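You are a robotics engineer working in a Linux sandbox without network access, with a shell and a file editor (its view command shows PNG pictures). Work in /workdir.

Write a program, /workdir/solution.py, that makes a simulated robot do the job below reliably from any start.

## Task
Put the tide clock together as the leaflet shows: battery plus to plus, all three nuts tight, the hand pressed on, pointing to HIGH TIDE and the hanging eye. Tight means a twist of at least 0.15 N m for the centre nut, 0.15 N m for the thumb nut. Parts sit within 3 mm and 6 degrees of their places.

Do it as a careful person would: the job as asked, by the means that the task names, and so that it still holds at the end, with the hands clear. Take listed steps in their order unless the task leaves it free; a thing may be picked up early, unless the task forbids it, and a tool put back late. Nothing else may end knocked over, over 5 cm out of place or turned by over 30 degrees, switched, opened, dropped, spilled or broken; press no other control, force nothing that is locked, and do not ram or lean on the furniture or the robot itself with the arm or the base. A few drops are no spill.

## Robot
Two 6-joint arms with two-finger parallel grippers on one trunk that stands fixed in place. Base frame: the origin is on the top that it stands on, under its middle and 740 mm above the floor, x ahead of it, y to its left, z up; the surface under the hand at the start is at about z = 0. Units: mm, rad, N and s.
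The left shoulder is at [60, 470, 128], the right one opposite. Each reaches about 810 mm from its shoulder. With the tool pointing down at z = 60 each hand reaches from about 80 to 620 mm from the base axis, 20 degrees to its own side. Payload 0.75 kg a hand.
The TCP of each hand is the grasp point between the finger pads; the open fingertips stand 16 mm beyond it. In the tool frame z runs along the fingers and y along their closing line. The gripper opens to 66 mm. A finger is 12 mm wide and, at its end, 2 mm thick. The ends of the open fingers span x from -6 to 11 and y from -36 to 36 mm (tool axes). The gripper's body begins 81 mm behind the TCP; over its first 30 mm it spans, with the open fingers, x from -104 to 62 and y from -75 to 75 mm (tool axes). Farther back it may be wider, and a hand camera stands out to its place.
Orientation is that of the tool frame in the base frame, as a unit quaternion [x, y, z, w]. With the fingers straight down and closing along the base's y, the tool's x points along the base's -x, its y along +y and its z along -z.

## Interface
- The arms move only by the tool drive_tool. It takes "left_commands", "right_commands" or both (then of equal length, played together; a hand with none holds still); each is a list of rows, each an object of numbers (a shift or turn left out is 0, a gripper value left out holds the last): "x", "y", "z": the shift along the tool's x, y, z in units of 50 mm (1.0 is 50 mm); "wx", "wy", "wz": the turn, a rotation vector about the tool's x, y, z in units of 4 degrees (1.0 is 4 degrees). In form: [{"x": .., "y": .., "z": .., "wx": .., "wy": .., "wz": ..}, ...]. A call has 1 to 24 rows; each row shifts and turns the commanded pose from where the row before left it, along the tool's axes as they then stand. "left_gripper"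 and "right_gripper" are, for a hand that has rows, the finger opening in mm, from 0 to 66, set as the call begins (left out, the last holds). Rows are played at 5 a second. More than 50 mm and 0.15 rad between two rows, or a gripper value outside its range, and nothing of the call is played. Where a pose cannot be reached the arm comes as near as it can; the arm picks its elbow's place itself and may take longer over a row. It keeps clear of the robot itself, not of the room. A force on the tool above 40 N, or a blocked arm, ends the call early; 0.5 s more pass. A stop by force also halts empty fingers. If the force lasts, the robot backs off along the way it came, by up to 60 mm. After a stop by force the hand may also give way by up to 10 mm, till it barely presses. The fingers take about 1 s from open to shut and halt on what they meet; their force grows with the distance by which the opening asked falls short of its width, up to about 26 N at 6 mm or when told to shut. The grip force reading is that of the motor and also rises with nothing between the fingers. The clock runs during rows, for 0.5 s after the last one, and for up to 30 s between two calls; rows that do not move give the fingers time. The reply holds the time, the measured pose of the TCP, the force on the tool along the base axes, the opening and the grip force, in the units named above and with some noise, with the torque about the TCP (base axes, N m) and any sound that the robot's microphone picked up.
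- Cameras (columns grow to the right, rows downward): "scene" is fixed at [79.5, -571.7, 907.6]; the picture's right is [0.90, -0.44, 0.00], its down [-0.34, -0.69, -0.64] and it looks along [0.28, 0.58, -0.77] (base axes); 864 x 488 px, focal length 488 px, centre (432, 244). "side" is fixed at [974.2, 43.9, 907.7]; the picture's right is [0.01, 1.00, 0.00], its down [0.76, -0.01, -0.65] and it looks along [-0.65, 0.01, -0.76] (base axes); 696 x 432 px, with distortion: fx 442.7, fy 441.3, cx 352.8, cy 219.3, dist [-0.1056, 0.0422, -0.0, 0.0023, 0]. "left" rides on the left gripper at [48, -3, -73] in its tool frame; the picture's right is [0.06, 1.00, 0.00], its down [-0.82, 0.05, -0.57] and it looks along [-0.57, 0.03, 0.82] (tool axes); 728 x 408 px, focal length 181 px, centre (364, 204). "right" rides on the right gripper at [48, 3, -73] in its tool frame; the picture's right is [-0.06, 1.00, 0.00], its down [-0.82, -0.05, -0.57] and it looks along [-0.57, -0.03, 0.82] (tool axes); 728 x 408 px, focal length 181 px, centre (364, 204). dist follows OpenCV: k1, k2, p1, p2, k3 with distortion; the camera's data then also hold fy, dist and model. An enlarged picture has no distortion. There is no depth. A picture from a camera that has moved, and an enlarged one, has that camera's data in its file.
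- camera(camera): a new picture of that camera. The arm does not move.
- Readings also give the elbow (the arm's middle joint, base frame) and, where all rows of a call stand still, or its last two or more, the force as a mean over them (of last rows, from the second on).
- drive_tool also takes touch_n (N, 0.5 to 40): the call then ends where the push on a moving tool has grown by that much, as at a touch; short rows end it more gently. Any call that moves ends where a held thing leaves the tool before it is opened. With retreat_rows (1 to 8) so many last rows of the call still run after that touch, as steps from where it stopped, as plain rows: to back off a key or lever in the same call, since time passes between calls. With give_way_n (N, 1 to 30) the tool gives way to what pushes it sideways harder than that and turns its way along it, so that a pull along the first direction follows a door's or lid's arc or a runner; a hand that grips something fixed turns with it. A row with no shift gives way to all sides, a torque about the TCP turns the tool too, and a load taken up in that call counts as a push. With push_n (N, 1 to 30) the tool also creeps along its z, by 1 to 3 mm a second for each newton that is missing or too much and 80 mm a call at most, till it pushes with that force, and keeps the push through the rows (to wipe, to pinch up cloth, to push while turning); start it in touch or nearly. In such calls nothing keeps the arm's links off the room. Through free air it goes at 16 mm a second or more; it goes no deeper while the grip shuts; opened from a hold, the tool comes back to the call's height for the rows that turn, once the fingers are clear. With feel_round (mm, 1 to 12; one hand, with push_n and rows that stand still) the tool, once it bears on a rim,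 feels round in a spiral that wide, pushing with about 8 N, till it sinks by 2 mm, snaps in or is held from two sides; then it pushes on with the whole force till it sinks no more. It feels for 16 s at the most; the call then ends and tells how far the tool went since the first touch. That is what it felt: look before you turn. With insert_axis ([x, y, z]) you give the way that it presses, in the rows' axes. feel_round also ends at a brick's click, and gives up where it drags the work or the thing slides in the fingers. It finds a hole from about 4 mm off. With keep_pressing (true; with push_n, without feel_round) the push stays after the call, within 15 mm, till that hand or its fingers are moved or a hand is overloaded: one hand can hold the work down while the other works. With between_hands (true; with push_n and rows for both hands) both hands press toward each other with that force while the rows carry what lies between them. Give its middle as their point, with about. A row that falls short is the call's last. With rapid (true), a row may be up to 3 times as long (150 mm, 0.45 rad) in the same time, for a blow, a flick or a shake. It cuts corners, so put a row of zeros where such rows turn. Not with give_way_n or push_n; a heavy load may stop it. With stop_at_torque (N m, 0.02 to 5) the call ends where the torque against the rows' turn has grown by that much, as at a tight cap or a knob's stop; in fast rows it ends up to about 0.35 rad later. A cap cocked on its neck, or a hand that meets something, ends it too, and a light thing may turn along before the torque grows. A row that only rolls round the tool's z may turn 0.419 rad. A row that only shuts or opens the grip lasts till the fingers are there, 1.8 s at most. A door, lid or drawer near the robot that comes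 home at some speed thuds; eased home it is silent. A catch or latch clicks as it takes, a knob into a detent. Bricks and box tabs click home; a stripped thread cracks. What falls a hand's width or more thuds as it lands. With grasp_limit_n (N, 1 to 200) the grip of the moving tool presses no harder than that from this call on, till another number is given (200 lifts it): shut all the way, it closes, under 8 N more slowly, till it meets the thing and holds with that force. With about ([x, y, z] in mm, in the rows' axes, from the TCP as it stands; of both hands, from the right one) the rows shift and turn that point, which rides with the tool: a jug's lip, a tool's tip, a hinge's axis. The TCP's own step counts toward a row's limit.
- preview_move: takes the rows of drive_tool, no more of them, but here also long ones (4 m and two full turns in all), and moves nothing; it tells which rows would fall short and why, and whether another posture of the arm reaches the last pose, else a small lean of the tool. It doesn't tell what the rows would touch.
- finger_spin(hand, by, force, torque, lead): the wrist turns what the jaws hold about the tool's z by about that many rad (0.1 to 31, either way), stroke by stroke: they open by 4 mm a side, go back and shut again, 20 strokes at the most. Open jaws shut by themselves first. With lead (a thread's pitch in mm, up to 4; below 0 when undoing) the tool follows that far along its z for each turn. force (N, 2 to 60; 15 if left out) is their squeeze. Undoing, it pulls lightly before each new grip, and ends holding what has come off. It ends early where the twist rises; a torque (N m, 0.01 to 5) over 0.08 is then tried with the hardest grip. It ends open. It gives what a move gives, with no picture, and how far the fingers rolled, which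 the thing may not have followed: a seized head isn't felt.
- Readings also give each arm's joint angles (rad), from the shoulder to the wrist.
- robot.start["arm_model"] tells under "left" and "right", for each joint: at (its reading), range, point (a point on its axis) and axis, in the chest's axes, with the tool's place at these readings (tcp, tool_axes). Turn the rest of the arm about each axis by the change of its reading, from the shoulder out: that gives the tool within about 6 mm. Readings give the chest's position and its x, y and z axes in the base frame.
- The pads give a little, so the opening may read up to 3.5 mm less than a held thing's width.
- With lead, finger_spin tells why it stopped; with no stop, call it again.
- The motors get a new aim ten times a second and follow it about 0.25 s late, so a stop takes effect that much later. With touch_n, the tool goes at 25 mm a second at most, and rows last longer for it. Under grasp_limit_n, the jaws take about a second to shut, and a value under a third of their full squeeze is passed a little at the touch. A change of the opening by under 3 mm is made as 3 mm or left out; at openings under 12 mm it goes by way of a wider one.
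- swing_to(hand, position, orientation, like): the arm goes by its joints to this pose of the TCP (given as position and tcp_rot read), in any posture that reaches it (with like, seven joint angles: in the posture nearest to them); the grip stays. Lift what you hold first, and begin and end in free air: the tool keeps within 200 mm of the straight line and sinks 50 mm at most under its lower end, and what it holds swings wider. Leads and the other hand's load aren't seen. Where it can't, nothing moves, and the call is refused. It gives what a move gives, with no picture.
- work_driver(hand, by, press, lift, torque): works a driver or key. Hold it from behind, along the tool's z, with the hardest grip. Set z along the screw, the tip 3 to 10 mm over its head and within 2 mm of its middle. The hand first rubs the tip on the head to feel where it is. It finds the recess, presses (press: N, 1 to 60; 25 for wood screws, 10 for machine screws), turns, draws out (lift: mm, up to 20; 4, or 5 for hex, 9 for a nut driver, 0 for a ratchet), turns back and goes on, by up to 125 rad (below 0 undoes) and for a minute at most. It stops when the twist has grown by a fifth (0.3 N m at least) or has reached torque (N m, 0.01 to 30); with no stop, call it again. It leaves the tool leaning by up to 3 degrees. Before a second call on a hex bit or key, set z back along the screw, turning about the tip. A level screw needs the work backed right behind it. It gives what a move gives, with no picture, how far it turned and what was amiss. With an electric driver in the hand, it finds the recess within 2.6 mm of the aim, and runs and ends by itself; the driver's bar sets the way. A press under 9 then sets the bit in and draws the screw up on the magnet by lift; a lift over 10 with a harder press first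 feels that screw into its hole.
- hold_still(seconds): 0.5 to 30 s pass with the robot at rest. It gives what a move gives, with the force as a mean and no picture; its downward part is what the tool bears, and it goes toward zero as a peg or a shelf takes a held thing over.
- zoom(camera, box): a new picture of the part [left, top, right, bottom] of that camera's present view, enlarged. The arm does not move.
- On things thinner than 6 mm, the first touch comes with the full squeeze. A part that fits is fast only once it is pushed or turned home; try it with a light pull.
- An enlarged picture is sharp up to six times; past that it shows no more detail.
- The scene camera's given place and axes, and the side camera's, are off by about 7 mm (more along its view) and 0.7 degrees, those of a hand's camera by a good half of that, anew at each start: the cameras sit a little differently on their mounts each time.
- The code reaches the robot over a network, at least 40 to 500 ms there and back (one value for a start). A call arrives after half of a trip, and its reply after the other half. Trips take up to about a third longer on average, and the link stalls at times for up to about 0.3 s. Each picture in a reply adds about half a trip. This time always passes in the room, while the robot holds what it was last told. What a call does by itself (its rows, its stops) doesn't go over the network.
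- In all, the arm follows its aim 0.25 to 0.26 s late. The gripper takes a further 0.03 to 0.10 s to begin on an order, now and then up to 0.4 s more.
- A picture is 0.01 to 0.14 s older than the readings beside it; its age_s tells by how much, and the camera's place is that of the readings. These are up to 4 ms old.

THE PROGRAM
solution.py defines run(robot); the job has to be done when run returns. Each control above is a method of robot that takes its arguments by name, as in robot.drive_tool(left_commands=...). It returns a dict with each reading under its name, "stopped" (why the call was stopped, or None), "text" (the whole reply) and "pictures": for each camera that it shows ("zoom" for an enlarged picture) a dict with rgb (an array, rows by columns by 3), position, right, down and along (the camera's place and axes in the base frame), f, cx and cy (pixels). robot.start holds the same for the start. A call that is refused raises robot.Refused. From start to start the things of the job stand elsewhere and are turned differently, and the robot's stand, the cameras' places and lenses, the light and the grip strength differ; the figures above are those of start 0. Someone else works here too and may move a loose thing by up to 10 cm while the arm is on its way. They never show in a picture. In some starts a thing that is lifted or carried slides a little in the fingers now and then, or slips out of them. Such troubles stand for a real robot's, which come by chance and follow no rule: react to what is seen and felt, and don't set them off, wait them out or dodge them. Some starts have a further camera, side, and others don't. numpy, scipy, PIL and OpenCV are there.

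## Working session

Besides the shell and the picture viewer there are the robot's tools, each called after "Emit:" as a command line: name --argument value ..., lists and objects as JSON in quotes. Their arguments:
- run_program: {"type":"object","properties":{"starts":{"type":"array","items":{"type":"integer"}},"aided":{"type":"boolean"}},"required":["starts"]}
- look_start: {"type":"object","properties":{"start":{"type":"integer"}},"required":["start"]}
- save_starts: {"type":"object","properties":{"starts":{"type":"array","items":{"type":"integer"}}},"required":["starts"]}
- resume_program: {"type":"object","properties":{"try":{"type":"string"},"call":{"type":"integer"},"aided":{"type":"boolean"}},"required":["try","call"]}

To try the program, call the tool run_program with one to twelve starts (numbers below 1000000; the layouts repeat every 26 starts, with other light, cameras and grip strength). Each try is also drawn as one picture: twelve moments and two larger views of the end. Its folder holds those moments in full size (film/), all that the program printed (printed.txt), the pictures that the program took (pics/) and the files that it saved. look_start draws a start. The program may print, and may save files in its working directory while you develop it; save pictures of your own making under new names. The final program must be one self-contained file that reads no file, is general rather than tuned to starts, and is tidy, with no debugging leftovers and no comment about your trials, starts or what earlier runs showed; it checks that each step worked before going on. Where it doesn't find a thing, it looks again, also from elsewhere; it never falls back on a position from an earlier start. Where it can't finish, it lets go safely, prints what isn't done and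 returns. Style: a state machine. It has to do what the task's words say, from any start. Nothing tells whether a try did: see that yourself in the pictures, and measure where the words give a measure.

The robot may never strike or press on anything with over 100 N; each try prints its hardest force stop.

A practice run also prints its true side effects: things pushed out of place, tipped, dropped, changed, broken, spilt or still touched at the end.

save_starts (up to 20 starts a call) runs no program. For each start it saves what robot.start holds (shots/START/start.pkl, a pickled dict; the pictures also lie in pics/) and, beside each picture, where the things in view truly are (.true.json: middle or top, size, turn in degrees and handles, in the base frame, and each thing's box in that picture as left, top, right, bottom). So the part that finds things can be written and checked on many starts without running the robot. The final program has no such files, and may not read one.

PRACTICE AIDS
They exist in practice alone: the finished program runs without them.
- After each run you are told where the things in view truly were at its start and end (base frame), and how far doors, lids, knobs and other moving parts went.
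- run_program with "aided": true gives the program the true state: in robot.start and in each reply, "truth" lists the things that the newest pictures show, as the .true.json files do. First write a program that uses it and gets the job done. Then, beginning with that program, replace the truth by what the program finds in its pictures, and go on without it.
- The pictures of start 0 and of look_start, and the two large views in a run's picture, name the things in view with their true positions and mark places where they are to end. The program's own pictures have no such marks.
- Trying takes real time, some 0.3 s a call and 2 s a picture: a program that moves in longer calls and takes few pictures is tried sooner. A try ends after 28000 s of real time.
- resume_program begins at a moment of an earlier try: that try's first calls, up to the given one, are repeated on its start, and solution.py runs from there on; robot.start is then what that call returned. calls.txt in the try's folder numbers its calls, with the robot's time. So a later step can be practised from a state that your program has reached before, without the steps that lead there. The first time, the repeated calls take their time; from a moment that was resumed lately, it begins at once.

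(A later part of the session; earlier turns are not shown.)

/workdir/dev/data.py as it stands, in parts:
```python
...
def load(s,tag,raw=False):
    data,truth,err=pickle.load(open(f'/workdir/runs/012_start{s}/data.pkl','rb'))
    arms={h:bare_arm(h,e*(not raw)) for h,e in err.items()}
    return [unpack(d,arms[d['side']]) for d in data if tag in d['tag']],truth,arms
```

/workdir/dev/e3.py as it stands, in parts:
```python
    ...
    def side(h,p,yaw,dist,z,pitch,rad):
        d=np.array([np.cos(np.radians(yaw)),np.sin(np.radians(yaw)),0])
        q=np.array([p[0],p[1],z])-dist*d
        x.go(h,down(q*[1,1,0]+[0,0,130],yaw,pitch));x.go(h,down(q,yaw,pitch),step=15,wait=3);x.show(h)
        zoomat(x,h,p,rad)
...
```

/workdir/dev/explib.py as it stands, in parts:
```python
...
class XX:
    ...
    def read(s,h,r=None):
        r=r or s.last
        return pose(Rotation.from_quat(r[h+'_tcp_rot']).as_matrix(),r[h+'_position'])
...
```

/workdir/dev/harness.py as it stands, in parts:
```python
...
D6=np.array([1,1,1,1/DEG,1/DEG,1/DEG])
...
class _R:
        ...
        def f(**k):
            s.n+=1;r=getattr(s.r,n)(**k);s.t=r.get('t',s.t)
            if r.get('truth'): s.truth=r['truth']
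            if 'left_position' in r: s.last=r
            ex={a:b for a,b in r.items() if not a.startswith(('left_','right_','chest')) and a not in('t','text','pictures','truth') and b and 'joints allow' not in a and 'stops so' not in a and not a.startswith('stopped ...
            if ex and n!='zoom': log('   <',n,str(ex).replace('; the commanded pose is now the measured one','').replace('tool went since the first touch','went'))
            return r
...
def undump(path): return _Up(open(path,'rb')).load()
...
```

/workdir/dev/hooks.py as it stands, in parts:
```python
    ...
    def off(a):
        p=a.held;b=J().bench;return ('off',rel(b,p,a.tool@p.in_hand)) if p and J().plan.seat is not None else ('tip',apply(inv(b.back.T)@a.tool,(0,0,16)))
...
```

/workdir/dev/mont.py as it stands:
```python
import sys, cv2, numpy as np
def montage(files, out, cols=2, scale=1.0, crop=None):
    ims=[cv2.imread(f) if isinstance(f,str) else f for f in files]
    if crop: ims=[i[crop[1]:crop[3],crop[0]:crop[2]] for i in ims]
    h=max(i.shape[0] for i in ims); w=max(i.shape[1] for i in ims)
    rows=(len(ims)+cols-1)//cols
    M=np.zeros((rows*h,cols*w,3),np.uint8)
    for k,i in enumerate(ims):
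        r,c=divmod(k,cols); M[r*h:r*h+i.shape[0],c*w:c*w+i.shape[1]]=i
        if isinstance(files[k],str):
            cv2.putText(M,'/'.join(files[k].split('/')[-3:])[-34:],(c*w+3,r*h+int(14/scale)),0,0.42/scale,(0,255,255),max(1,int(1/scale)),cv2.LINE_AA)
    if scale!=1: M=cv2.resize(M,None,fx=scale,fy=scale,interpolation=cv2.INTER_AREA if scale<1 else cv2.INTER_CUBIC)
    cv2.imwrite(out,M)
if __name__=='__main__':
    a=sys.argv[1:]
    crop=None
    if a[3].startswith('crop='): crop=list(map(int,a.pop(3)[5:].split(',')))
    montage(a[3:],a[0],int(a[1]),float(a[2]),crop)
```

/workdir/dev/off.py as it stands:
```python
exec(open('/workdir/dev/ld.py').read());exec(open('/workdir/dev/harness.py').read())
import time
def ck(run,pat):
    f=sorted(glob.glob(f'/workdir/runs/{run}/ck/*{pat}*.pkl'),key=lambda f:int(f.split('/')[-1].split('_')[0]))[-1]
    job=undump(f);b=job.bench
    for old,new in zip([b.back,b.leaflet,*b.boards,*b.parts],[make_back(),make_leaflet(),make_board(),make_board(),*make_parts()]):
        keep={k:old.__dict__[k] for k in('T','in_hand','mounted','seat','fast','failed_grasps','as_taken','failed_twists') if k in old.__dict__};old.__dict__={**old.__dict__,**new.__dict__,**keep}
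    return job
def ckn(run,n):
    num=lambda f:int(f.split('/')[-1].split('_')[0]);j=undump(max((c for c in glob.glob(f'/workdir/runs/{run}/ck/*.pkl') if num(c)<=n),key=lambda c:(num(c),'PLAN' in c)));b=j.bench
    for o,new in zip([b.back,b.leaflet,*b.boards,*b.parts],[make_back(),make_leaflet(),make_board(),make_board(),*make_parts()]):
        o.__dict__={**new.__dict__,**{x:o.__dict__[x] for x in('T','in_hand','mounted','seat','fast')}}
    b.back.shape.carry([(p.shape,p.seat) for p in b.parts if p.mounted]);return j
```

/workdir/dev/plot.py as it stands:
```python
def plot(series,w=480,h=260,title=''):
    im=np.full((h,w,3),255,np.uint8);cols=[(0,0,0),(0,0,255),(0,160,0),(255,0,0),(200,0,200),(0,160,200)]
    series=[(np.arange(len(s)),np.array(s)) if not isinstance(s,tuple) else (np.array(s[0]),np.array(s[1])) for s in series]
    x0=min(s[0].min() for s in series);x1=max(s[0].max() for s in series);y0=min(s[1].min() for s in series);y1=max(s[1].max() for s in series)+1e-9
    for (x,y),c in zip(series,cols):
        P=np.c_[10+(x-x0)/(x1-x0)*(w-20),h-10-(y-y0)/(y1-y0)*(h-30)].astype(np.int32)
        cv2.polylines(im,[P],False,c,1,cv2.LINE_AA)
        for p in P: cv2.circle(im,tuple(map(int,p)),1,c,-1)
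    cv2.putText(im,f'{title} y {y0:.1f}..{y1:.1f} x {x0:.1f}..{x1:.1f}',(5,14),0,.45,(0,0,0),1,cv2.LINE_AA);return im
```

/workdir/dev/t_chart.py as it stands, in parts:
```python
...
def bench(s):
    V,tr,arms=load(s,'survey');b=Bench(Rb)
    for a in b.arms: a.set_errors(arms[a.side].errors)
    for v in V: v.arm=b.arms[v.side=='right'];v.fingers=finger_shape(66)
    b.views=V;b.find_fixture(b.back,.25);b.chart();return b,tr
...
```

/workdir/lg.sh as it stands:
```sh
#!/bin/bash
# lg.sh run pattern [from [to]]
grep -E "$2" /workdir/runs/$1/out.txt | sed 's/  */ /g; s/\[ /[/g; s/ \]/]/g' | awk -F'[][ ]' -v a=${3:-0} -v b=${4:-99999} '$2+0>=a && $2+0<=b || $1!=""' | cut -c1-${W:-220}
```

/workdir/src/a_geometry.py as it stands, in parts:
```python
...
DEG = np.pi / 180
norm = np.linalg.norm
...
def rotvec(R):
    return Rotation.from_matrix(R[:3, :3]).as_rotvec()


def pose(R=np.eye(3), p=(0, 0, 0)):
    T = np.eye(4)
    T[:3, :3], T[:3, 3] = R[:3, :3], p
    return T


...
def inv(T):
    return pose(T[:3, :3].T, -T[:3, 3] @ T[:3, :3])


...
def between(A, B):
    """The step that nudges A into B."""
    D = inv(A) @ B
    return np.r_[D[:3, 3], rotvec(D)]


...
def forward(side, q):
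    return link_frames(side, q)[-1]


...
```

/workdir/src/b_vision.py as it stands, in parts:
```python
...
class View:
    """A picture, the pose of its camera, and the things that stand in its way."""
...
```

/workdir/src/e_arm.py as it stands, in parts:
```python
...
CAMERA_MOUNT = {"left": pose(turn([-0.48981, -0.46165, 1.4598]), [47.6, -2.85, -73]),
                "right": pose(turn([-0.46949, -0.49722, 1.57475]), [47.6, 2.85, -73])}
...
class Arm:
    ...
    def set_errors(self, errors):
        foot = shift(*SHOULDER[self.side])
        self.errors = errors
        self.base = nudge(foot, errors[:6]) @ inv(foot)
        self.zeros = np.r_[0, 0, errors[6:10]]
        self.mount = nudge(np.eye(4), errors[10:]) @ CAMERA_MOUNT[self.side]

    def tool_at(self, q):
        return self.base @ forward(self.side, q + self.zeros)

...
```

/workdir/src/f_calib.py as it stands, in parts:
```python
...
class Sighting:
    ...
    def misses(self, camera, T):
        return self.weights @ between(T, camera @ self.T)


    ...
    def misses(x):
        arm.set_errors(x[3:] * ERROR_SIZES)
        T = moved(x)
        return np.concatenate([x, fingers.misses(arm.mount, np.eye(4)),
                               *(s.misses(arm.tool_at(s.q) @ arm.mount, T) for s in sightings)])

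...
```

```bash
cd /workdir; grep -n "=====" runs/045_start163/out.txt | grep -E "PICK hand|INSERT hand|ACCEPT hand|PRESS hand|LAY_DOWN hand" | awk '{printf "%s %s; ", $1,$4}' | cut -c1-1800; echo; n=$(grep "===== LOCATE hand" runs/045_start163/out.txt | head -1 | sed 's/\[//' | awk '{print $1}'); W=170 ./lg.sh 045_start163 'inspect|plan|load|stands|stage|descend|=====|grip|TROUBLE' $n $((n+65))
```

```text
549:[628 PLAN_PICK; 551:[628 PICK; 570:[647 INSERT; 582:[657 INSERT; 597:[670 INSERT; 609:[680 INSERT; 624:[693 INSERT; 641:[708 INSERT; 645:[711 LAY_DOWN; 669:[737 PLAN_PICK; 671:[737 PICK; 688:[754 INSERT; 702:[766 INSERT; 719:[781 INSERT; 731:[791 INSERT; 746:[804 INSERT; 759:[815 INSERT; 763:[818 LAY_DOWN; 787:[844 PLAN_PICK; 789:[844 PICK; 808:[863 INSERT; 824:[877 INSERT; 836:[887 INSERT; 848:[897 INSERT; 861:[908 INSERT; 875:[920 INSERT; 879:[923 LAY_DOWN; 903:[949 PLAN_PICK; 905:[949 PICK; 924:[968 INSERT; 940:[982 INSERT; 956:[996 INSERT; 970:[1008 INSERT; 988:[1024 INSERT; 1003:[1037 INSERT; 1007:[1040 LAY_DOWN; 1031:[1066 PLAN_PICK; 1033:[1066 PICK; 1055:[1088 INSERT; 1067:[1098 INSERT; 1087:[1116 INSERT; 1100:[1127 INSERT; 1115:[1140 INSERT; 1131:[1154 INSERT; 1135:[1157 LAY_DOWN; 1159:[1183 PLAN_PICK; 1161:[1183 PICK; 1181:[1203 INSERT; 1197:[1217 INSERT; 1211:[1229 INSERT; 1225:[1241 INSERT; 1237:[1251 INSERT; 1249:[1261 INSERT; 1253:[1264 LAY_DOWN; 1277:[1290 PLAN_PICK; 1279:[1290 PICK; 1297:[1308 INSERT; 1313:[1322 INSERT; 1333:[1340 INSERT; 1345:[1350 INSERT; 1369:[1372 INSERT; 1384:[1385 INSERT; 1388:[1388 LAY_DOWN; 1412:[1415 PLAN_PICK; 1414:[1415 PICK; 1435:[1437 INSERT; 1450:[1452 ACCEPT; 

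[624 1408] inspect centre nut [314.2 97.81 49.39 -34.48 0.] marks [0.67 0.51] [] off [0. 0.24 0.48 0. 0. -7.17] []
[624 1408] ===== CHECK centrenut cpu 385
[624 1408] ===== ACCEPT centrenut cpu 385
[624 1408] ===== CHOOSE centrenut cpu 385
[624 1408] ===== LOCATE hand cpu 385
[628 1425] inspect hand [273.44 404.52 8.39 -89.42 0.] marks [0.88] []
[628 1425] ===== CHECK hand cpu 389
[628 1425] ===== PLAN_PICK hand cpu 389
[628 1425] plan hand direct 0.25 left lean 0 30 [314.21 97.57 60.92 2.69 0.]
[628 1425] ===== PICK hand cpu 389
[631 1434] grip 30 29.7
[632 1436] descend left [-0.5 -1.65 -1.16 -0.54 0.33 -0.54] F [0.1 0. 2.1]
[633 1439] descend left [-0.3 0.88 1.19 0.16 -0.19 0.07] F [0.5 -0.1 3.]
[634 1442] descend left [0.35 0.1 -0.28 0.08 0.02 -0.09] F [-0.2 -0.7 1.7]
[635 1443] grip 0 13.0
[637 1446] load hand 0.91 change [-1.83 0.01 2.27 -0.62 0.77 -0.65] vs plan [1.24 0.06 -2.25 0.53 0.75 0.74] w 13.0
[637 1446] ===== CARRY hand cpu 390
[639 1451] load hand 0.88 change [0.04 -0.01 -0.02 0.24 -0.19 -0.06] vs plan [1.26 -0.03 -2.24 0.29 0.56 0.8] w 13.0
[640 1451] stands None 0.83 671 [0.11 0.11 0.01] []
[640 1451] ===== ALIGN hand cpu 391
[641 1455] descend left [-2.79 0.79 2.58 -0.54 -0.22 -0.64] F [0.3 -1.2 1.3]
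[642 1458] descend left [0.29 -0.84 -0.4 -0.09 -0.11 0.12] F [-0.4 -0.4 1.6]
[643 1461] descend left [0.84 -0.11 0.59 -0.1 0.23 -0.22] F [0.5 -1.3 1.1]
[644 1464] descend left [-0.63 0.97 0.61 0.02 -0.11 0.12] F [1.3 -0.6 1.6]
[645 1466] descend left [-0.59 0.41 -1.5 0.25 0.02 0.] F [0.2 -0.2 1.6]
[646 1466] load hand 0.8 change [-0.47 -0.09 0.74 0.31 -0.04 -0.06] vs plan [1.74 -0.21 -2.99 -0.02 0.52 0.86] w 13.0
[647 1466] stands None 0.84 450 [-0.14 0.22 0.] []
[647 1466] ===== INSERT hand cpu 393
[647 1466] stage0 off [0.23 0.1 12.75 0.06 -0.02 -0.06] [0.2 -0.2 1.6]
[648 1469] stage sink off [0.01 0.15 10.26 0.18 0.08 -0.06] [-0.3 0.1 8.5]
[649 1469] load hand 0.88 change [-0.09 0.03 0. -0.08 0.74 0.08] vs plan [1.59 -0.16 -2.96 0.05 1.25 0.78] w 13.0
[650 1472] ===== CARRY hand cpu 393
[652 1474] load hand 0.88 change [0.26 0.01 -0.2 0.15 -0.65 -0.12] vs plan [1.55 -0.2 -2.79 -0.1 0.6 0.89] w 13.0
[653 1474] stands None 0.84 647 [0.07 -0.12 0.01] []
[653 1474] ===== ALIGN hand cpu 394
[654 1478] descend left [-2.67 0.29 2.43 -0.48 -0.26 -0.66] F [0. -0.5 1.1]
[655 1480] descend left [0.25 -0.33 0.15 -0.03 -0.13 -0.12] F [1.1 -0.2 1.9]
[656 1480] load hand 0.83 change [-0.13 -0.02 0.09 -0.07 0.33 0.07] vs plan [1.57 -0.19 -2.86 -0.03 0.93 0.83] w 13.0
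[657 1480] stands None 0.84 436 [-0.11 -0.12 0.] []
[657 1480] ===== INSERT hand cpu 395
[657 1480] stage0 off [-0.26 -0.24 10.42 -0.04 0.19 0.18] [1.1 -0.2 1.9]
[658 1483] stage sink off [-0.2 -0.43 10.12 -0.41 -0.03 0.18] [-1.5 3. 11.8]
[659 1483] load hand 0.83 change [-0.21 0.04 0.12 0.14 1.54 -0.17] vs plan [1.28 -0.21 -2.92 -0.18 2.46 1.] w 13.0
[660 1486] ===== CARRY hand cpu 396
[662 1488] load hand 0.9 change [0.44 0.05 -0.57 -0.11 -0.38 -0.07] vs plan [0.99 -0.13 -2.34 -0.06 2.08 1.06] w 13.0
[663 1488] stands None 0.85 672 [0.09 0.08 0.] []
[663 1488] ===== ALIGN hand cpu 397
[664 1492] descend left [-2.42 1.91 3.99 -0.63 -0.16 -0.36] F [0.9 -1. 2.6]
[665 1494] descend left [1.01 -1.84 -0.88 0.02 0.09 -0.18] F [-0.4 0.5 1.9]
[666 1497] descend left [-0.53 0.53 0.16 0.17 0.06 -0.2] F [-0.4 -0.7 2.5]
[667 1500] descend left [-0.11 0.89 -0.65 0.06 -0.05 0.04] F [1. -0.1 2.3]
[668 1503] descend left [-0.5 -0.22 -0.53 -0.02 0.06 -0.06] F [0.8 -0.8 2.6]
[669 1503] load hand 0.84 change [-0.51 -0.08 0.72 0.3 0.27 -0.02] vs plan [1.38 -0.3 -3.06 -0.37 2.36 1.09] w 13.0
[670 1503] stands None 0.85 464 [0.28 -0.01 0.] []
[670 1503] ===== INSERT hand cpu 399
[670 1503] stage0 off [0.6 -0.33 11.76 0.31 0.34 0.04] [0.8 -0.8 2.6]
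[671 1506] stage sink off [0.73 -0.47 10.07 0.12 0.23 -0.06] [-0.8 2.8 13.7]
[672 1506] load hand 0.81 change [-0.32 0.02 0.19 -0.04 2.49 -0.51] vs plan [0.9 -0.3 -3.13 -0.34 4.85 1.59] w 13.0
[673 1509] ===== CARRY hand cpu 400
[675 1511] load hand 0.85 change [0.24 0.02 -0.29 -0.06 -0.3 -0.04] vs plan [0.78 -0.26 -2.84 -0.28 4.55 1.62] w 13.0
[676 1511] stands None 0.75 604 [-0.2 -0.58 0.] []
[676 1511] ===== ALIGN hand cpu 401
[677 1515] descend left [-1.59 0.75 2.82 -0.56 -0.21 -0.83] F [-0.2 -0.3 2.3]
[678 1518] descend left [-0.6 -0.07 -0.23 0.15 0.17 0.36] F [-0.6 -0.6 2.3]
[679 1518] load hand 0.84 change [-0.46 -0.09 0.54 0.15 0.68 0.13] vs plan [0.98 -0.39 -3.37 -0.45 5.23 1.5] w 13.0
[680 1518] stands None 0.68 369 [0.22 0.34 -0.] []
[680 1518] ===== INSERT hand cpu 402
[680 1518] stage0 off [-0.99 -0.41 11.33 0.03 0.84 -0.24] [-0.6 -0.6 2.3]
[681 1520] stage sink off [0.06 -0.7 9.53 -0.2 0.61 -0.25] [0.2 0.6 14.9]
[682 1520] load hand 0.9 change [-1.15 0.05 0.78 0.22 8.47 -2.47] vs plan [-0.58 -0.59 -3.51 -0.66 13.7 3.95] w 13.0
[683 1524] ===== CARRY hand cpu 403
[685 1525] load hand 0.88 change [0.38 0.08 -0.41 0.02 -0.02 -0.28] vs plan [-0.85 -0.55 -3.02 -0.64 13.69 4.23] w 13.0
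[686 1525] stands None 0.71 615 [0.23 -0.16 -0.] []
[686 1525] ===== ALIGN hand cpu 404
[687 1529] descend left [-1.34 0.09 3.55 -0.63 -0.19 -0.55] F [0.4 -0.1 2.3]
[688 1532] descend left [0.09 -0.97 -0.1 -0.16 0.19 -0.07] F [0.6 -0.2 1.6]
[689 1535] descend left [1.13 -0.59 -0.07 0.12 -0.01 0.12] F [-0.2 -0.6 1.8]
```

```bash
cd /workdir; W=170 ./lg.sh 045_start163 'calib'; for s in 156 157 158 159 160 161 162 163 165 166 167 174; do echo "== $s"; grep -A14 "===== PICK" runs/045_start$s/out.txt | grep " load " | sed 's/  */ /g; s/\[ /[/g' | awk '{ $2=""; print}' | cut -c1-85 | head -9; done | grep -E "==|hand|163" | head -60;  W=170 ./lg.sh 045_start163 'load|stage|stands' 1430 1452
```

```text
[55 116] calib left [312.38 93.74 0. -1.72 0.] [0. 0. 0.55 -0.1 -0.21 0. 0.75 -0.29 -0.34 -0.69 1.73 -1.2 -1.83 0.45 -0.24 -0.59]
[75 158] calib right [312.38 93.74 0. -1.72 0.] [0.31 1.34 0.86 -0.55 0.03 1.9 0.86 -2.25 0.28 -1.03 -0.14 -0.52 -0.16 1.52 0.52 0.72]
== 156
== 157
[400  load hand 0.92 change [0.95 1.28 -0.03 -3.45 -1.06 -0.58] vs plan [0.04 -1.21 0
== 158
== 159
[425  load hand 0.98 change [-0.64 0.95 -0.4 -0.42 -0.07 -0.72] vs plan [-1.44 -0.27 
== 160
[506  load hand 0.94 change [0.81 0.09 0.48 -0.64 -0.29 -0.3 ] vs plan [-0.68 0.12 -0
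== 161
== 162
== 163
[163  load movement 0.64 change [-0.33 -0.1 0.36 -0.06 0.09 -0.01] vs plan [2.46 0.02
== 165
== 166
== 167
[401  load hand 0.92 change [0.15 -0.14 -0.93 -1.73 0.38 -0.3 ] vs plan [-0.19 0.38 0
== 174
[1436 3057] load hand 0.8 change [-0.32 -0.08 -0.54 0.23 0.14 0.06] vs plan [3.09 -1.29 -3.87 -3.77 1.29 -0.12] w 13.0
[1437 3057] stands None 0.68 381 [-0.79 -0.07 -0.] []
[1437 3057] stage0 off [0.58 0.34 9.69 0.16 0.32 -0.02] [1.5 0.1 4.4]
[1438 3059] stage sink off [1.03 0.67 5.1 0.24 0.19 0.07] [2.7 -1.4 6.4]
[1439 3059] load hand 0.83 change [0.03 0.03 0.05 0.25 -0.05 -0.05] vs plan [3.1 -1.24 -3.92 -3.52 1.34 -0.08] w 13.0
[1440 3062] stage bear off [1.8 0.62 3.87 0.28 0.04 0.03] [2.9 -2.6 13.7]
```

```bash
cd /workdir/runs/045_start163/o; python3 /workdir/dev/mont.py /workdir/tmp/m.png 2 1 0626_insphand.jpg 0628_insphand.jpg 0637_loadhand.jpg 0646_loadhand.jpg 0649_loadhand.jpg 0647_stands.jpg
```

```text
(no output)
```

View /workdir/tmp/m.png

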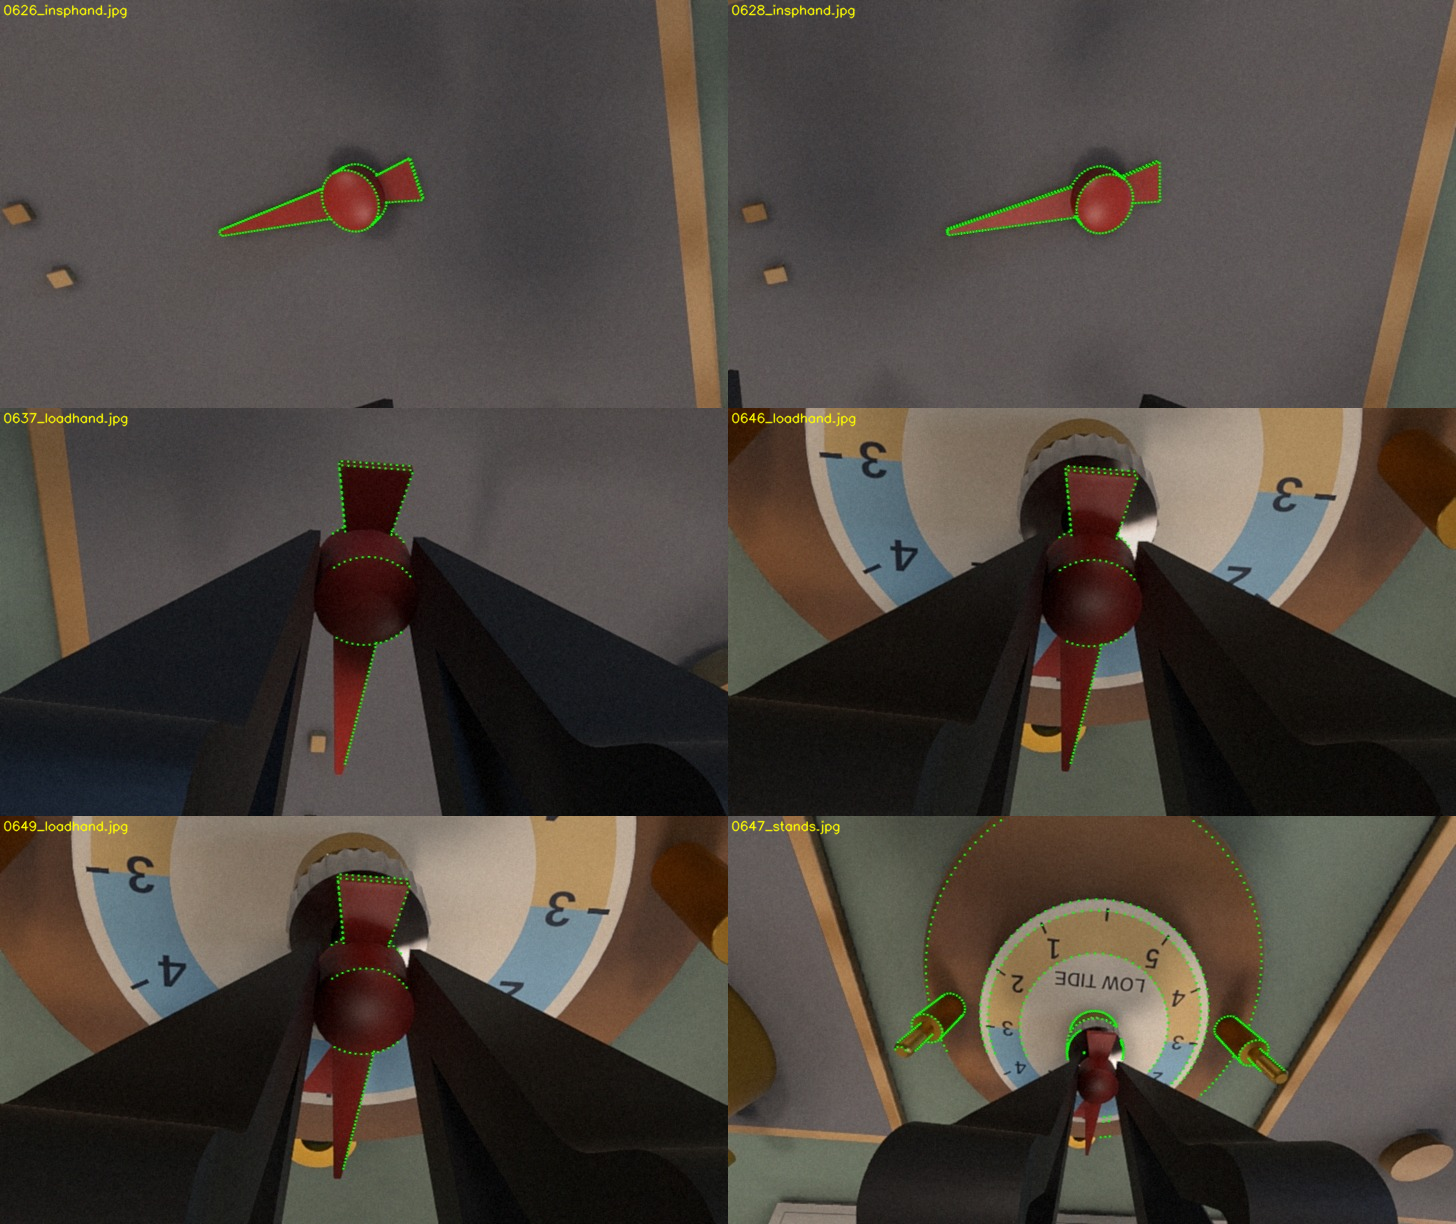

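```bash
cd /workdir; cat dev/ld.py; cat > dev/t_fing.py <<'E'
exec(open('/workdir/dev/off.py').read())
for d in sorted(glob.glob('runs/04[45]_start*')):
    for side in('left','right'):
        try: s,f,S,r,e=undump(f'{d}/d/calib_{side}.pkl')
        except Exception as x: print(d,side,'none');continue
        dev=between(np.eye(4),inv(f.T)@inv(CAMERA_MOUNT[side]))*D6
        print(d[5:],side[0],'fingers say',dev,'mount',e[10:]*D6,'zeros',e[6:10]/DEG)
E
python3 dev/t_fing.py; ls runs/045_start163/v | head -16 | tr '\n' ' '
```

```text
import sys,pickle,glob
sys.path.insert(0,'/workdir/dev')
for f in sorted(glob.glob('/workdir/src/*.py')): exec(compile(open(f).read(),f,'exec'))
np.set_printoptions(precision=2,suppress=True,linewidth=200)
from mont import montage
exec(open('/workdir/dev/viz.py').read())
exec(open('/workdir/dev/plot.py').read())
044_start1 l fingers say [-6.25  0.18  6.31  0.12 -0.2  -0.22] mount [-6.5   0.16  6.26  0.12 -0.17 -0.22] zeros [-0.35  0.66 -1.37 -1.61]
044_start1 r fingers say [-0.77 -1.15  1.97  0.15  0.11 -0.16] mount [-0.74 -1.02  1.93  0.27  0.21 -0.09] zeros [-0.2  -0.11  0.41 -1.12]
044_start122 l fingers say [ 4.17 -3.98 -2.74  0.21  0.23 -0.15] mount [ 4.17 -3.76 -2.75  0.55  0.3   0.05] zeros [-0.1   2.89  1.03 -0.56]
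044_start122 r fingers say [ 1.25 -1.51  3.26 -0.08 -0.21  0.16] mount [ 1.2  -1.49  3.3  -0.27 -0.34  0.05] zeros [ 0.21 -2.08 -1.5   0.37]
044_start148 l fingers say [-3.3   1.48  3.43  0.14 -0.21 -0.35] mount [-3.34  1.46  3.38  0.2  -0.25 -0.31] zeros [-0.15  2.91  1.07 -0.59]
044_start148 r fingers say [-3.88 -1.29 -1.32  0.25 -0.09 -0.44] mount [-3.96 -1.25 -1.36  0.22  0.05 -0.43] zeros [ 0.28 -2.12 -1.55  0.43]
044_start18 l fingers say [ 1.1   1.68  0.24  0.05 -0.01 -0.15] mount [ 1.06  1.6   0.28  0.15  0.01 -0.1 ] zeros [-0.12  3.    1.07 -0.6 ]
044_start18 r fingers say [-6.35  2.68  2.44 -0.09 -0.07  0.08] mount [-6.44  2.76  2.56  0.18  0.14  0.17] zeros [ 0.2  -2.09 -1.51  0.64]
044_start2 l fingers say [ 1.58  2.11  1.89 -0.1   0.15  0.05] mount [ 1.51  2.05  2.1  -0.03  0.23  0.07] zeros [-0.45 -1.28  2.52 -2.44]
044_start2 r fingers say [ 0.99  1.44  5.08  0.05  0.13 -0.14] mount [ 0.94  1.47  5.12  0.12  0.28 -0.1 ] zeros [-0.43 -0.3  -1.93 -0.62]
044_start20 l fingers say [-0.15  0.97  1.08 -0.01  0.02 -0.21] mount [-0.16  0.73  1.12 -0.45  0.03 -0.44] zeros [-0.03  4.83  0.79 -0.45]
044_start20 r fingers say [-5.26 -3.63  5.74  0.   -0.12  0.15] mount [-5.29 -3.67  5.76 -0.19 -0.17  0.05] zeros [ 0.04 -1.45 -1.21 -3.36]
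044_start44 l fingers say [ 4.21  1.11 -3.39  0.06  0.26 -0.32] mount [ 4.12  0.9  -3.34 -0.26  0.4  -0.5 ] zeros [-0.09  2.93  1.05 -0.56]
044_start44 r fingers say [-5.16 -6.28  2.03  0.14 -0.15  0.01] mount [-5.27 -6.35  2.06  0.07 -0.15 -0.03] zeros [ 0.26 -2.05 -1.53  0.53]
044_start70 l fingers say [ 0.88  1.83 -2.27  0.12  0.09 -0.38] mount [ 0.76  1.66 -2.16  0.12  0.17 -0.38] zeros [-0.1   2.96  1.03 -0.59]
044_start70 r fingers say [-2.09 -0.12  3.13  0.05  0.1  -0.11] mount [-2.17 -0.09  3.2   0.13  0.26 -0.06] zeros [ 0.16 -2.05 -1.51  0.51]
044_start96 l fingers say [ 4.93 -1.69 -7.01 -0.01  0.07 -0.14] mount [ 4.78 -1.83 -6.92 -0.22  0.14 -0.25] zeros [-0.06  2.96  1.   -0.51]
044_start96 r fingers say [-0.27 -1.51 -1.32  0.08 -0.16  0.05] mount [-0.38 -1.45 -1.4   0.28 -0.15  0.14] zeros [ 0.21 -2.07 -1.52  0.49]
045_start156 l fingers say [ 4.59  0.3  -4.18 -0.1  -0.05  0.03] mount [ 4.81  0.13 -4.17 -0.27 -0.22 -0.07] zeros [ 0.27  0.66 -0.72 -0.81]
045_start156 r fingers say [ 0.14 -1.41 -3.5   0.11 -0.   -0.06] mount [ 0.2  -1.33 -3.59  0.06 -0.01 -0.07] zeros [ 0.41 -0.98 -2.84  1.12]
045_start157 l fingers say [ 2.49 -4.13  1.81  0.01  0.    0.13] mount [ 2.22 -4.22  1.9   0.01  0.1   0.12] zeros [-0.34  0.61 -1.36 -1.6 ]
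045_start157 r fingers say [-2.64  3.63 -1.9  -0.1   0.03  0.01] mount [-2.73  3.77 -1.87 -0.06  0.17  0.03] zeros [-0.13 -0.12  0.37 -1.07]
045_start158 l fingers say [-3.23  1.48  6.38 -0.05 -0.14  0.02] mount [-3.39  1.34  6.59  0.01 -0.26  0.04] zeros [-0.47 -1.33  2.54 -2.27]
045_start158 r fingers say [-3.85 -3.1   3.48  0.02 -0.05  0.03] mount [-3.9  -3.17  3.52 -0.3  -0.03 -0.11] zeros [-0.44 -0.25 -1.93 -0.48]
045_start159 l fingers say [-3.53  1.28  3.96  0.03 -0.08 -0.2 ] mount [-3.41  1.04  3.97 -0.14 -0.09 -0.28] zeros [-0.41  0.2  -2.17 -0.84]
045_start159 r fingers say [-5.34 -0.34  3.59 -0.1  -0.19  0.34] mount [-5.24 -0.24  3.53  0.18 -0.22  0.45] zeros [-0.26  1.88 -0.95 -0.42]
045_start160 l fingers say [-5.08 -1.05  3.   -0.04 -0.15  0.24] mount [-5.03 -1.03  3.26  0.04 -0.21  0.26] zeros [-0.12  0.67  0.17 -0.2 ]
045_start160 r fingers say [-1.31  1.93  2.29 -0.04 -0.16 -0.02] mount [-1.32  1.96  2.26 -0.1  -0.25 -0.04] zeros [ 0.    2.43 -0.5  -1.39]
045_start161 l fingers say [ 0.98 -0.79  1.72  0.    0.21 -0.03] mount [ 0.76 -1.    1.78 -0.29  0.38 -0.19] zeros [-0.06 -1.76 -2.62  0.51]
045_start161 r fingers say [ 0.21 -4.44 -1.24  0.18 -0.11 -0.06] mount [ 0.22 -4.32 -1.26  0.23 -0.37 -0.04] zeros [-0.29 -0.   -1.63 -4.77]
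045_start162 l fingers say [-4.21  0.27 -2.25  0.03 -0.   -0.07] mount [-5.42  0.22 -2.46  0.06  0.05 -0.06] zeros [-0.08  0.79  1.6  -0.77]
045_start162 r fingers say [-2.31  3.06  7.18 -0.01  0.16 -0.27] mount [-2.22  3.11  7.17 -0.07  0.27 -0.29] zeros [-0.08 -1.03 -1.35 -5.91]
045_start163 l fingers say [ 6.89 -5.86 -6.76  0.13 -0.04 -0.22] mount [ 8.66 -6.01 -9.13  0.16 -0.08 -0.2 ] zeros [ 0.34 -0.65 -0.77 -1.57]
045_start163 r fingers say [-0.65 -2.63 -0.87  0.14  0.09  0.07] mount [-0.72 -2.6  -0.8   0.52  0.18  0.25] zeros [ 0.39 -5.15  0.64 -2.36]
045_start165 l fingers say [ 0.1  -0.56 -0.75  0.1  -0.06 -0.15] mount [ 0.13 -0.59 -0.68  0.19 -0.08 -0.11] zeros [ 0.03 -1.85  2.04  0.49]
045_start165 r fingers say [ 6.52  0.51 -5.02 -0.15  0.01  0.32] mount [ 6.44  0.52 -4.92 -0.09 -0.03  0.34] zeros [-0.06 -6.35 -0.24  2.67]
045_start166 l fingers say [-1.46 -0.07  5.15  0.03 -0.27  0.1 ] mount [-1.54 -0.    5.2   0.28 -0.52  0.22] zeros [-0.06  3.56  1.68  4.64]
045_start166 r fingers say [ 6.38 -0.12 -3.45  0.03 -0.14  0.04] mount [ 6.35 -0.05 -3.47 -0.   -0.37  0.02] zeros [-0.66 -4.02 -2.25 -3.67]
045_start167 l fingers say [ 1.28 -0.73  2.17 -0.04  0.08 -0.01] mount [ 1.32 -0.87  2.28 -0.24  0.14 -0.13] zeros [ 0.44 -3.68  1.21 -2.2 ]
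045_start167 r fingers say [ 4.89  0.49 -2.91  0.2   0.1  -0.23] mount [ 4.99  0.72 -2.99  0.38  0.13 -0.09] zeros [ 0.3  -1.17 -1.43  3.15]
045_start174 l fingers say [ 4.43 -2.49  5.46  0.22  0.32 -0.22] mount [ 4.29 -2.67  5.49  0.01  0.49 -0.34] zeros [-0.08  2.95  1.04 -0.48]
045_start174 r fingers say [ 0.12 -4.25 -2.3   0.03 -0.1   0.16] mount [ 0.   -4.26 -2.28  0.18 -0.08  0.23] zeros [ 0.25 -2.09 -1.54  0.48]
0006.png 0008.png 0010.png 0016.png 0019.png 0021.png 0023.png 0025.png 0028.png 0032.png 0033.png 0035.png 0037.png 0039.png 0041.png 0044.png 
```

```bash
cd /workdir; cat > dev/t_fing2.py <<'E'
exec(open('/workdir/dev/off.py').read())
ims=[]
for d,side in [('runs/045_start163','left'),('runs/045_start162','left'),('runs/045_start165','left'),('runs/045_start163','right')]:
    s,f,S,r,e=undump(f'{d}/d/calib_{side}.pkl')
    C=np.linalg.inv(f.weights.T@f.weights);print(d,side,'sigma',np.sqrt(np.diag(C))*D6)
    job=ck(d[5:],'72_CHOOSE' if 0 else 'CALIBRATE');arm=job.bench.arms[side=='right'];arm.set_errors(e)
    print(' finger misses',f.misses(arm.mount,np.eye(4)),'backs',[round(float(norm(x.misses(arm.tool_at(x.q)@arm.mount,r))),1) for x in S])
E
python3 dev/t_fing2.py; grep -n "zoom" runs/045_start163/calls.txt | sed -n 9,14p | cut -c1-200; cd runs/045_start163/v; python3 /workdir/dev/mont.py /workdir/tmp/m.png 2 1 0032.png 0033.png ../../045_start162/v/003[0-3].png
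```

```text
runs/045_start163 left sigma [0.14 0.32 0.21 0.68 0.26 0.43]
 finger misses [ 10.38   0.16 -12.64  -0.01  -0.15   0.03] backs [0.9, 1.2, 0.7, 1.8, 1.8, 1.3, 0.8, 1.2, 1.4]
runs/045_start162 left sigma [0.13 0.29 0.17 0.61 0.23 0.29]
 finger misses [-9.91 -0.49 -1.34  0.05  0.21  0.04] backs [2.6, 1.9, 3.3, 2.2, 2.2, 2.2, 3.5, 2.6, 2.1]
runs/045_start165 left sigma [0.13 0.31 0.18 0.65 0.23 0.36]
 finger misses [ 0.3  -0.52  0.45  0.04 -0.1   0.13] backs [2.3, 1.5, 2.4, 2.7, 3.4, 1.0, 1.8, 1.6, 2.2]
runs/045_start163 right sigma [0.13 0.33 0.18 0.69 0.26 0.37]
 finger misses [-0.43 -1.13  0.36  0.45  0.35  0.48] backs [1.1, 1.3, 3.0, 2.7, 2.1, 1.7, 0.8, 2.0, 1.7]
28:28 45.3 s zoom
32:32 59.2 s zoom
33:33 59.6 s zoom
35:35 64.1 s zoom
37:37 70.5 s zoom
39:39 74.3 s zoom
```

View /workdir/tmp/m.png

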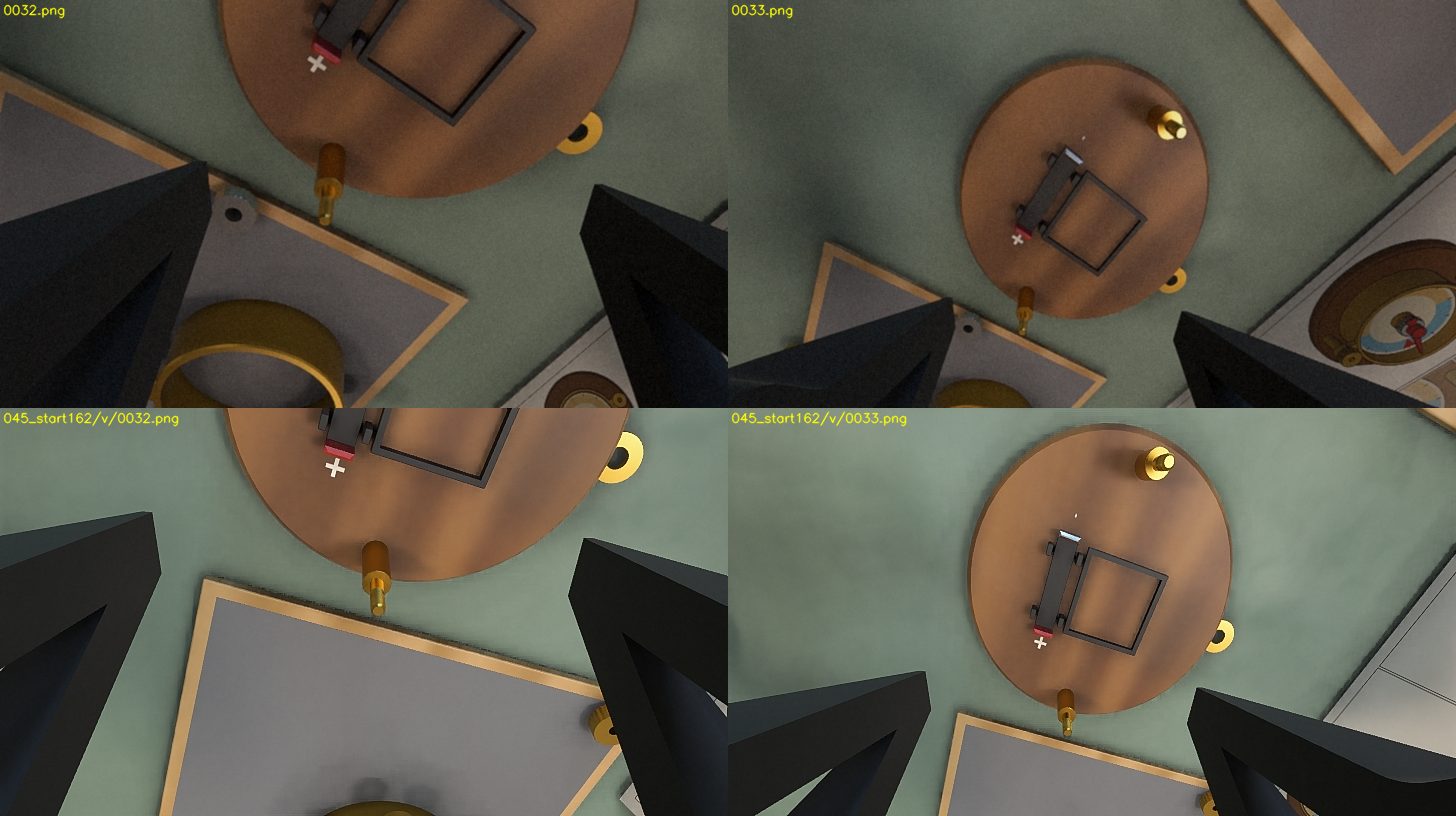

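```bash
cd /workdir; cat > dev/t_fing3.py <<'E'
exec(open('/workdir/dev/off.py').read())
import json
for d in sorted(glob.glob('runs/045_start*')):
    out=[]
    for f in sorted(glob.glob(d+'/d/*_load.pkl')):
        V,name,a,b=undump(f);v=V[0]
        out.append((v.arm.side,between(forward(v.arm.side,v.arm.q),forward(v.arm.side,v.q))*D6))
        if len(out)>12: break
    for side in('left','right'):
        o=[x for s,x in out if s==side]
        if o: print(d[5:],side,np.median(o,axis=0))
E
python3 dev/t_fing3.py; ls runs/045_start163/pics | head -5; cat runs/045_start163/pics/000_left.json; cat runs/045_start165/pics/000_left.json
```

```text
045_start156 left [-0.33 -0.51 -0.2  -0.01 -0.1   0.06]
045_start157 left [-0.24  0.29 -0.14 -0.05 -0.06 -0.04]
045_start158 left [-0.26  0.16 -0.16 -0.05 -0.02 -0.08]
045_start159 left [ 0.65  0.08 -0.16 -0.01  0.   -0.02]
045_start160 left [ 0.61  0.16 -0.12 -0.02 -0.01  0.05]
045_start161 left [ 0.06 -0.55 -0.12 -0.01 -0.05  0.01]
045_start162 left [ 1.79 -0.02  1.06 -0.01 -0.02 -0.  ]
045_start163 left [-2.4   0.26  2.8  -0.01 -0.03 -0.07]
045_start165 left [ 0.55  0.55 -0.03 -0.08 -0.05  0.  ]
045_start166 left [-0.04  0.57 -0.31  0.04  0.03  0.03]
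045_start167 left [ 0.11  0.03 -0.21  0.01 -0.03  0.  ]
045_start174 left [ 0.22 -0.3  -0.09 -0.03 -0.01 -0.01]
000_left.json
000_left.png
000_right.json
000_right.png
000_scene.json
{"position": [242.6, 301.4, 412.5], "right": [-0.0607, 0.9981, 0.006], "down": [0.8199, 0.0465, 0.5707], "along": [0.5694, 0.0395, -0.8211], "f": 180.8, "cx": 364.0, "cy": 204.0, "age_s": 0.03}{"position": [312.9, 465.8, 365.6], "right": [-0.0592, 0.9982, 0.0032], "down": [0.8213, 0.0469, 0.5686], "along": [0.5675, 0.0364, -0.8226], "f": 180.8, "cx": 364.0, "cy": 204.0, "age_s": 0.091}
```

```bash
cd /workdir; cat > dev/t_fing4.py <<'E'
exec(open('/workdir/dev/off.py').read())
import json
for f in sorted(glob.glob('shots/*/start.pkl'),key=lambda f:int(f.split('/')[1])):
    s=pickle.load(open(f,'rb'));o=[]
    for side in('left','right'):
        v=View(s['pictures'][side]);T=pose(Rotation.from_quat(s[side+'_tcp_rot']).as_matrix(),s[side+'_position'])
        R=v.T[:3,:3]@CAMERA_MOUNT[side][:3,:3].T
        o+=[(v.T[:3,3]-T[:3,3])@R-CAMERA_MOUNT[side][:3,3],rotvec(T[:3,:3].T@R)/DEG,v.f]
    print(f.split('/')[1],*o)
print(s['left_position'],s['left_tcp_rot'],s['pictures']['left']['position'],s['pictures']['left']['right'])
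for d in ('runs/045_start163','runs/045_start162','runs/045_start159'):
    o=[]
    for f in sorted(glob.glob(d+'/d/*_load.pkl'))[:40]:
        V,name,a,b=undump(f);v=V[0]
        if v.arm.side=='left': o.append(between(forward(v.arm.side,v.arm.q),forward(v.arm.side,v.q))*D6)
    print(d,np.mean(o,axis=0),np.std(o,axis=0))
E
python3 dev/t_fing4.py
```

```text
0 [-0.19 -0.13 -0.22] [ 0.02  0.02 -0.05] 180.8 [ 0.33 -0.11  0.22] [ 0.04  0.04 -0.01] 180.8
1 [ 0.7  -0.8  -0.09] [0.1  0.05 0.02] 180.8 [-0.02  0.07  0.16] [ 0.09  0.   -0.09] 180.8
2 [ 1.02  0.16 -0.04] [-0.06 -0.02  0.01] 180.8 [0.22 0.16 0.08] [-0.02 -0.01  0.08] 180.8
3 [-0.13  0.63 -0.3 ] [0.03 0.02 0.03] 180.8 [ 0.47 -0.2  -0.1 ] [ 0.12  0.04 -0.06] 180.8
4 [ 0.36 -0.48 -0.35] [-0.02  0.1   0.05] 180.8 [-0.   -0.03  0.21] [0.   0.05 0.03] 180.8
5 [ 0.57 -0.36 -0.19] [-0.09 -0.06 -0.04] 180.8 [-0.13  0.32  0.03] [-0.   -0.05 -0.01] 180.8
6 [ 0.01 -0.59 -0.15] [-0.   -0.02 -0.07] 180.8 [0.22 0.31 0.16] [-0.04  0.1  -0.06] 180.8
7 [1.03 0.08 0.07] [-0.02 -0.01  0.04] 180.8 [-0.17  0.21  0.27] [ 0.02 -0.01 -0.03] 180.8
8 [-0.3   0.52  0.05] [0.09 0.09 0.  ] 180.8 [ 0.47 -0.33  0.09] [0.07 0.03 0.05] 180.8
9 [ 0.54 -0.5  -0.23] [ 0.03 -0.    0.01] 180.8 [-0.04  0.25  0.27] [ 0.11 -0.02  0.06] 180.8
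10 [ 0.02 -0.54 -0.16] [-0.04 -0.02 -0.02] 180.8 [ 0.3   0.17 -0.18] [ 0.   -0.14 -0.01] 180.8
11 [-0.36  0.14 -0.15] [-0.01 -0.04 -0.03] 180.8 [ 0.26 -0.34  0.27] [ 0.02 -0.01 -0.05] 180.8
12 [ 0.59 -0.23 -0.19] [0.03 0.04 0.04] 180.8 [0.12 0.21 0.16] [0.07 0.1  0.01] 180.8
13 [-0.66 -0.42  0.05] [0.02 0.08 0.06] 180.8 [ 0.32 -0.59  0.16] [ 0.1  -0.02  0.09] 180.8
14 [-0.32  0.61 -0.31] [0.04 0.03 0.04] 180.8 [-0.09 -0.41  0.18] [0.09 0.02 0.02] 180.8
15 [-0.47  0.68 -0.47] [ 0.09 -0.05 -0.06] 180.8 [-0.01 -0.51  0.22] [ 0.16 -0.15 -0.03] 180.8
16 [ 0.36 -0.25 -0.24] [ 0.02 -0.03  0.02] 180.8 [ 0.   -0.11  0.21] [ 0.1  -0.02  0.  ] 180.8
17 [ 0.43  0.7  -0.12] [ 0.05 -0.01 -0.03] 180.8 [-0.32 -0.11  0.2 ] [ 0.06 -0.07 -0.14] 180.8
18 [-0.37  0.03  0.18] [ 0.06  0.15 -0.07] 180.8 [ 0.33 -0.03  0.  ] [ 0.05  0.08 -0.01] 180.8
19 [ 0.16 -0.83 -0.04] [-0.05 -0.02 -0.05] 180.8 [0.59 0.09 0.15] [-0.03  0.1   0.05] 180.8
20 [-0.16  0.37 -0.1 ] [-0.01  0.04 -0.08] 180.8 [0.3  0.02 0.05] [ 0.06  0.09 -0.04] 180.8
21 [ 0.85 -0.34 -0.18] [ 0.07 -0.07 -0.01] 180.8 [-0.02 -0.08  0.1 ] [0.05 0.05 0.07] 180.8
22 [-0.4  -0.41 -0.29] [-0.05  0.05 -0.03] 180.8 [ 0.08 -0.02  0.15] [-0.04  0.09  0.07] 180.8
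23 [-0.86 -0.39 -0.06] [-0.02 -0.03  0.02] 180.8 [0.27 0.12 0.34] [-0.   -0.03  0.09] 180.8
24 [-0.26 -0.57 -0.29] [0.11 0.04 0.02] 180.8 [ 0.34 -0.13  0.52] [ 0.15  0.05 -0.03] 180.8
25 [ 0.16 -0.46 -0.15] [ 0.04  0.09 -0.05] 180.8 [ 0.14 -0.21  0.06] [-0.02 -0.   -0.11] 180.8
70 [ 0.04  0.46 -0.07] [ 0.09  0.07 -0.1 ] 180.8 [ 0.15 -0.13  0.02] [ 0.1  -0.02 -0.04] 180.8
[294.3, 298.0, 332.3] [0.0, 1.0, 0.003, -0.003] [247.2 295.2 405.7] [-0.06  1.    0.  ]
runs/045_start163 [-2.3   0.29  2.65  0.01 -0.03 -0.08] [0.31 0.23 0.16 0.04 0.03 0.05]
runs/045_start162 [ 1.71 -0.33  1.03 -0.02 -0.02 -0.01] [0.43 0.35 0.24 0.03 0.04 0.04]
runs/045_start159 [ 0.08  0.06 -0.17 -0.01 -0.02 -0.  ] [0.57 0.54 0.16 0.03 0.03 0.04]
```

Emit:
save_starts --starts '[162,163,159]'

```text
shots/162: start.pkl, pics/000_scene.true.json, pics/000_right.true.json, pics/000_left.true.json, pics/000_side.true.json
shots/163: start.pkl, pics/000_scene.true.json, pics/000_right.true.json, pics/000_left.true.json, pics/000_side.true.json
shots/159: start.pkl, pics/000_scene.true.json, pics/000_right.true.json, pics/000_left.true.json, pics/000_side.true.json
```

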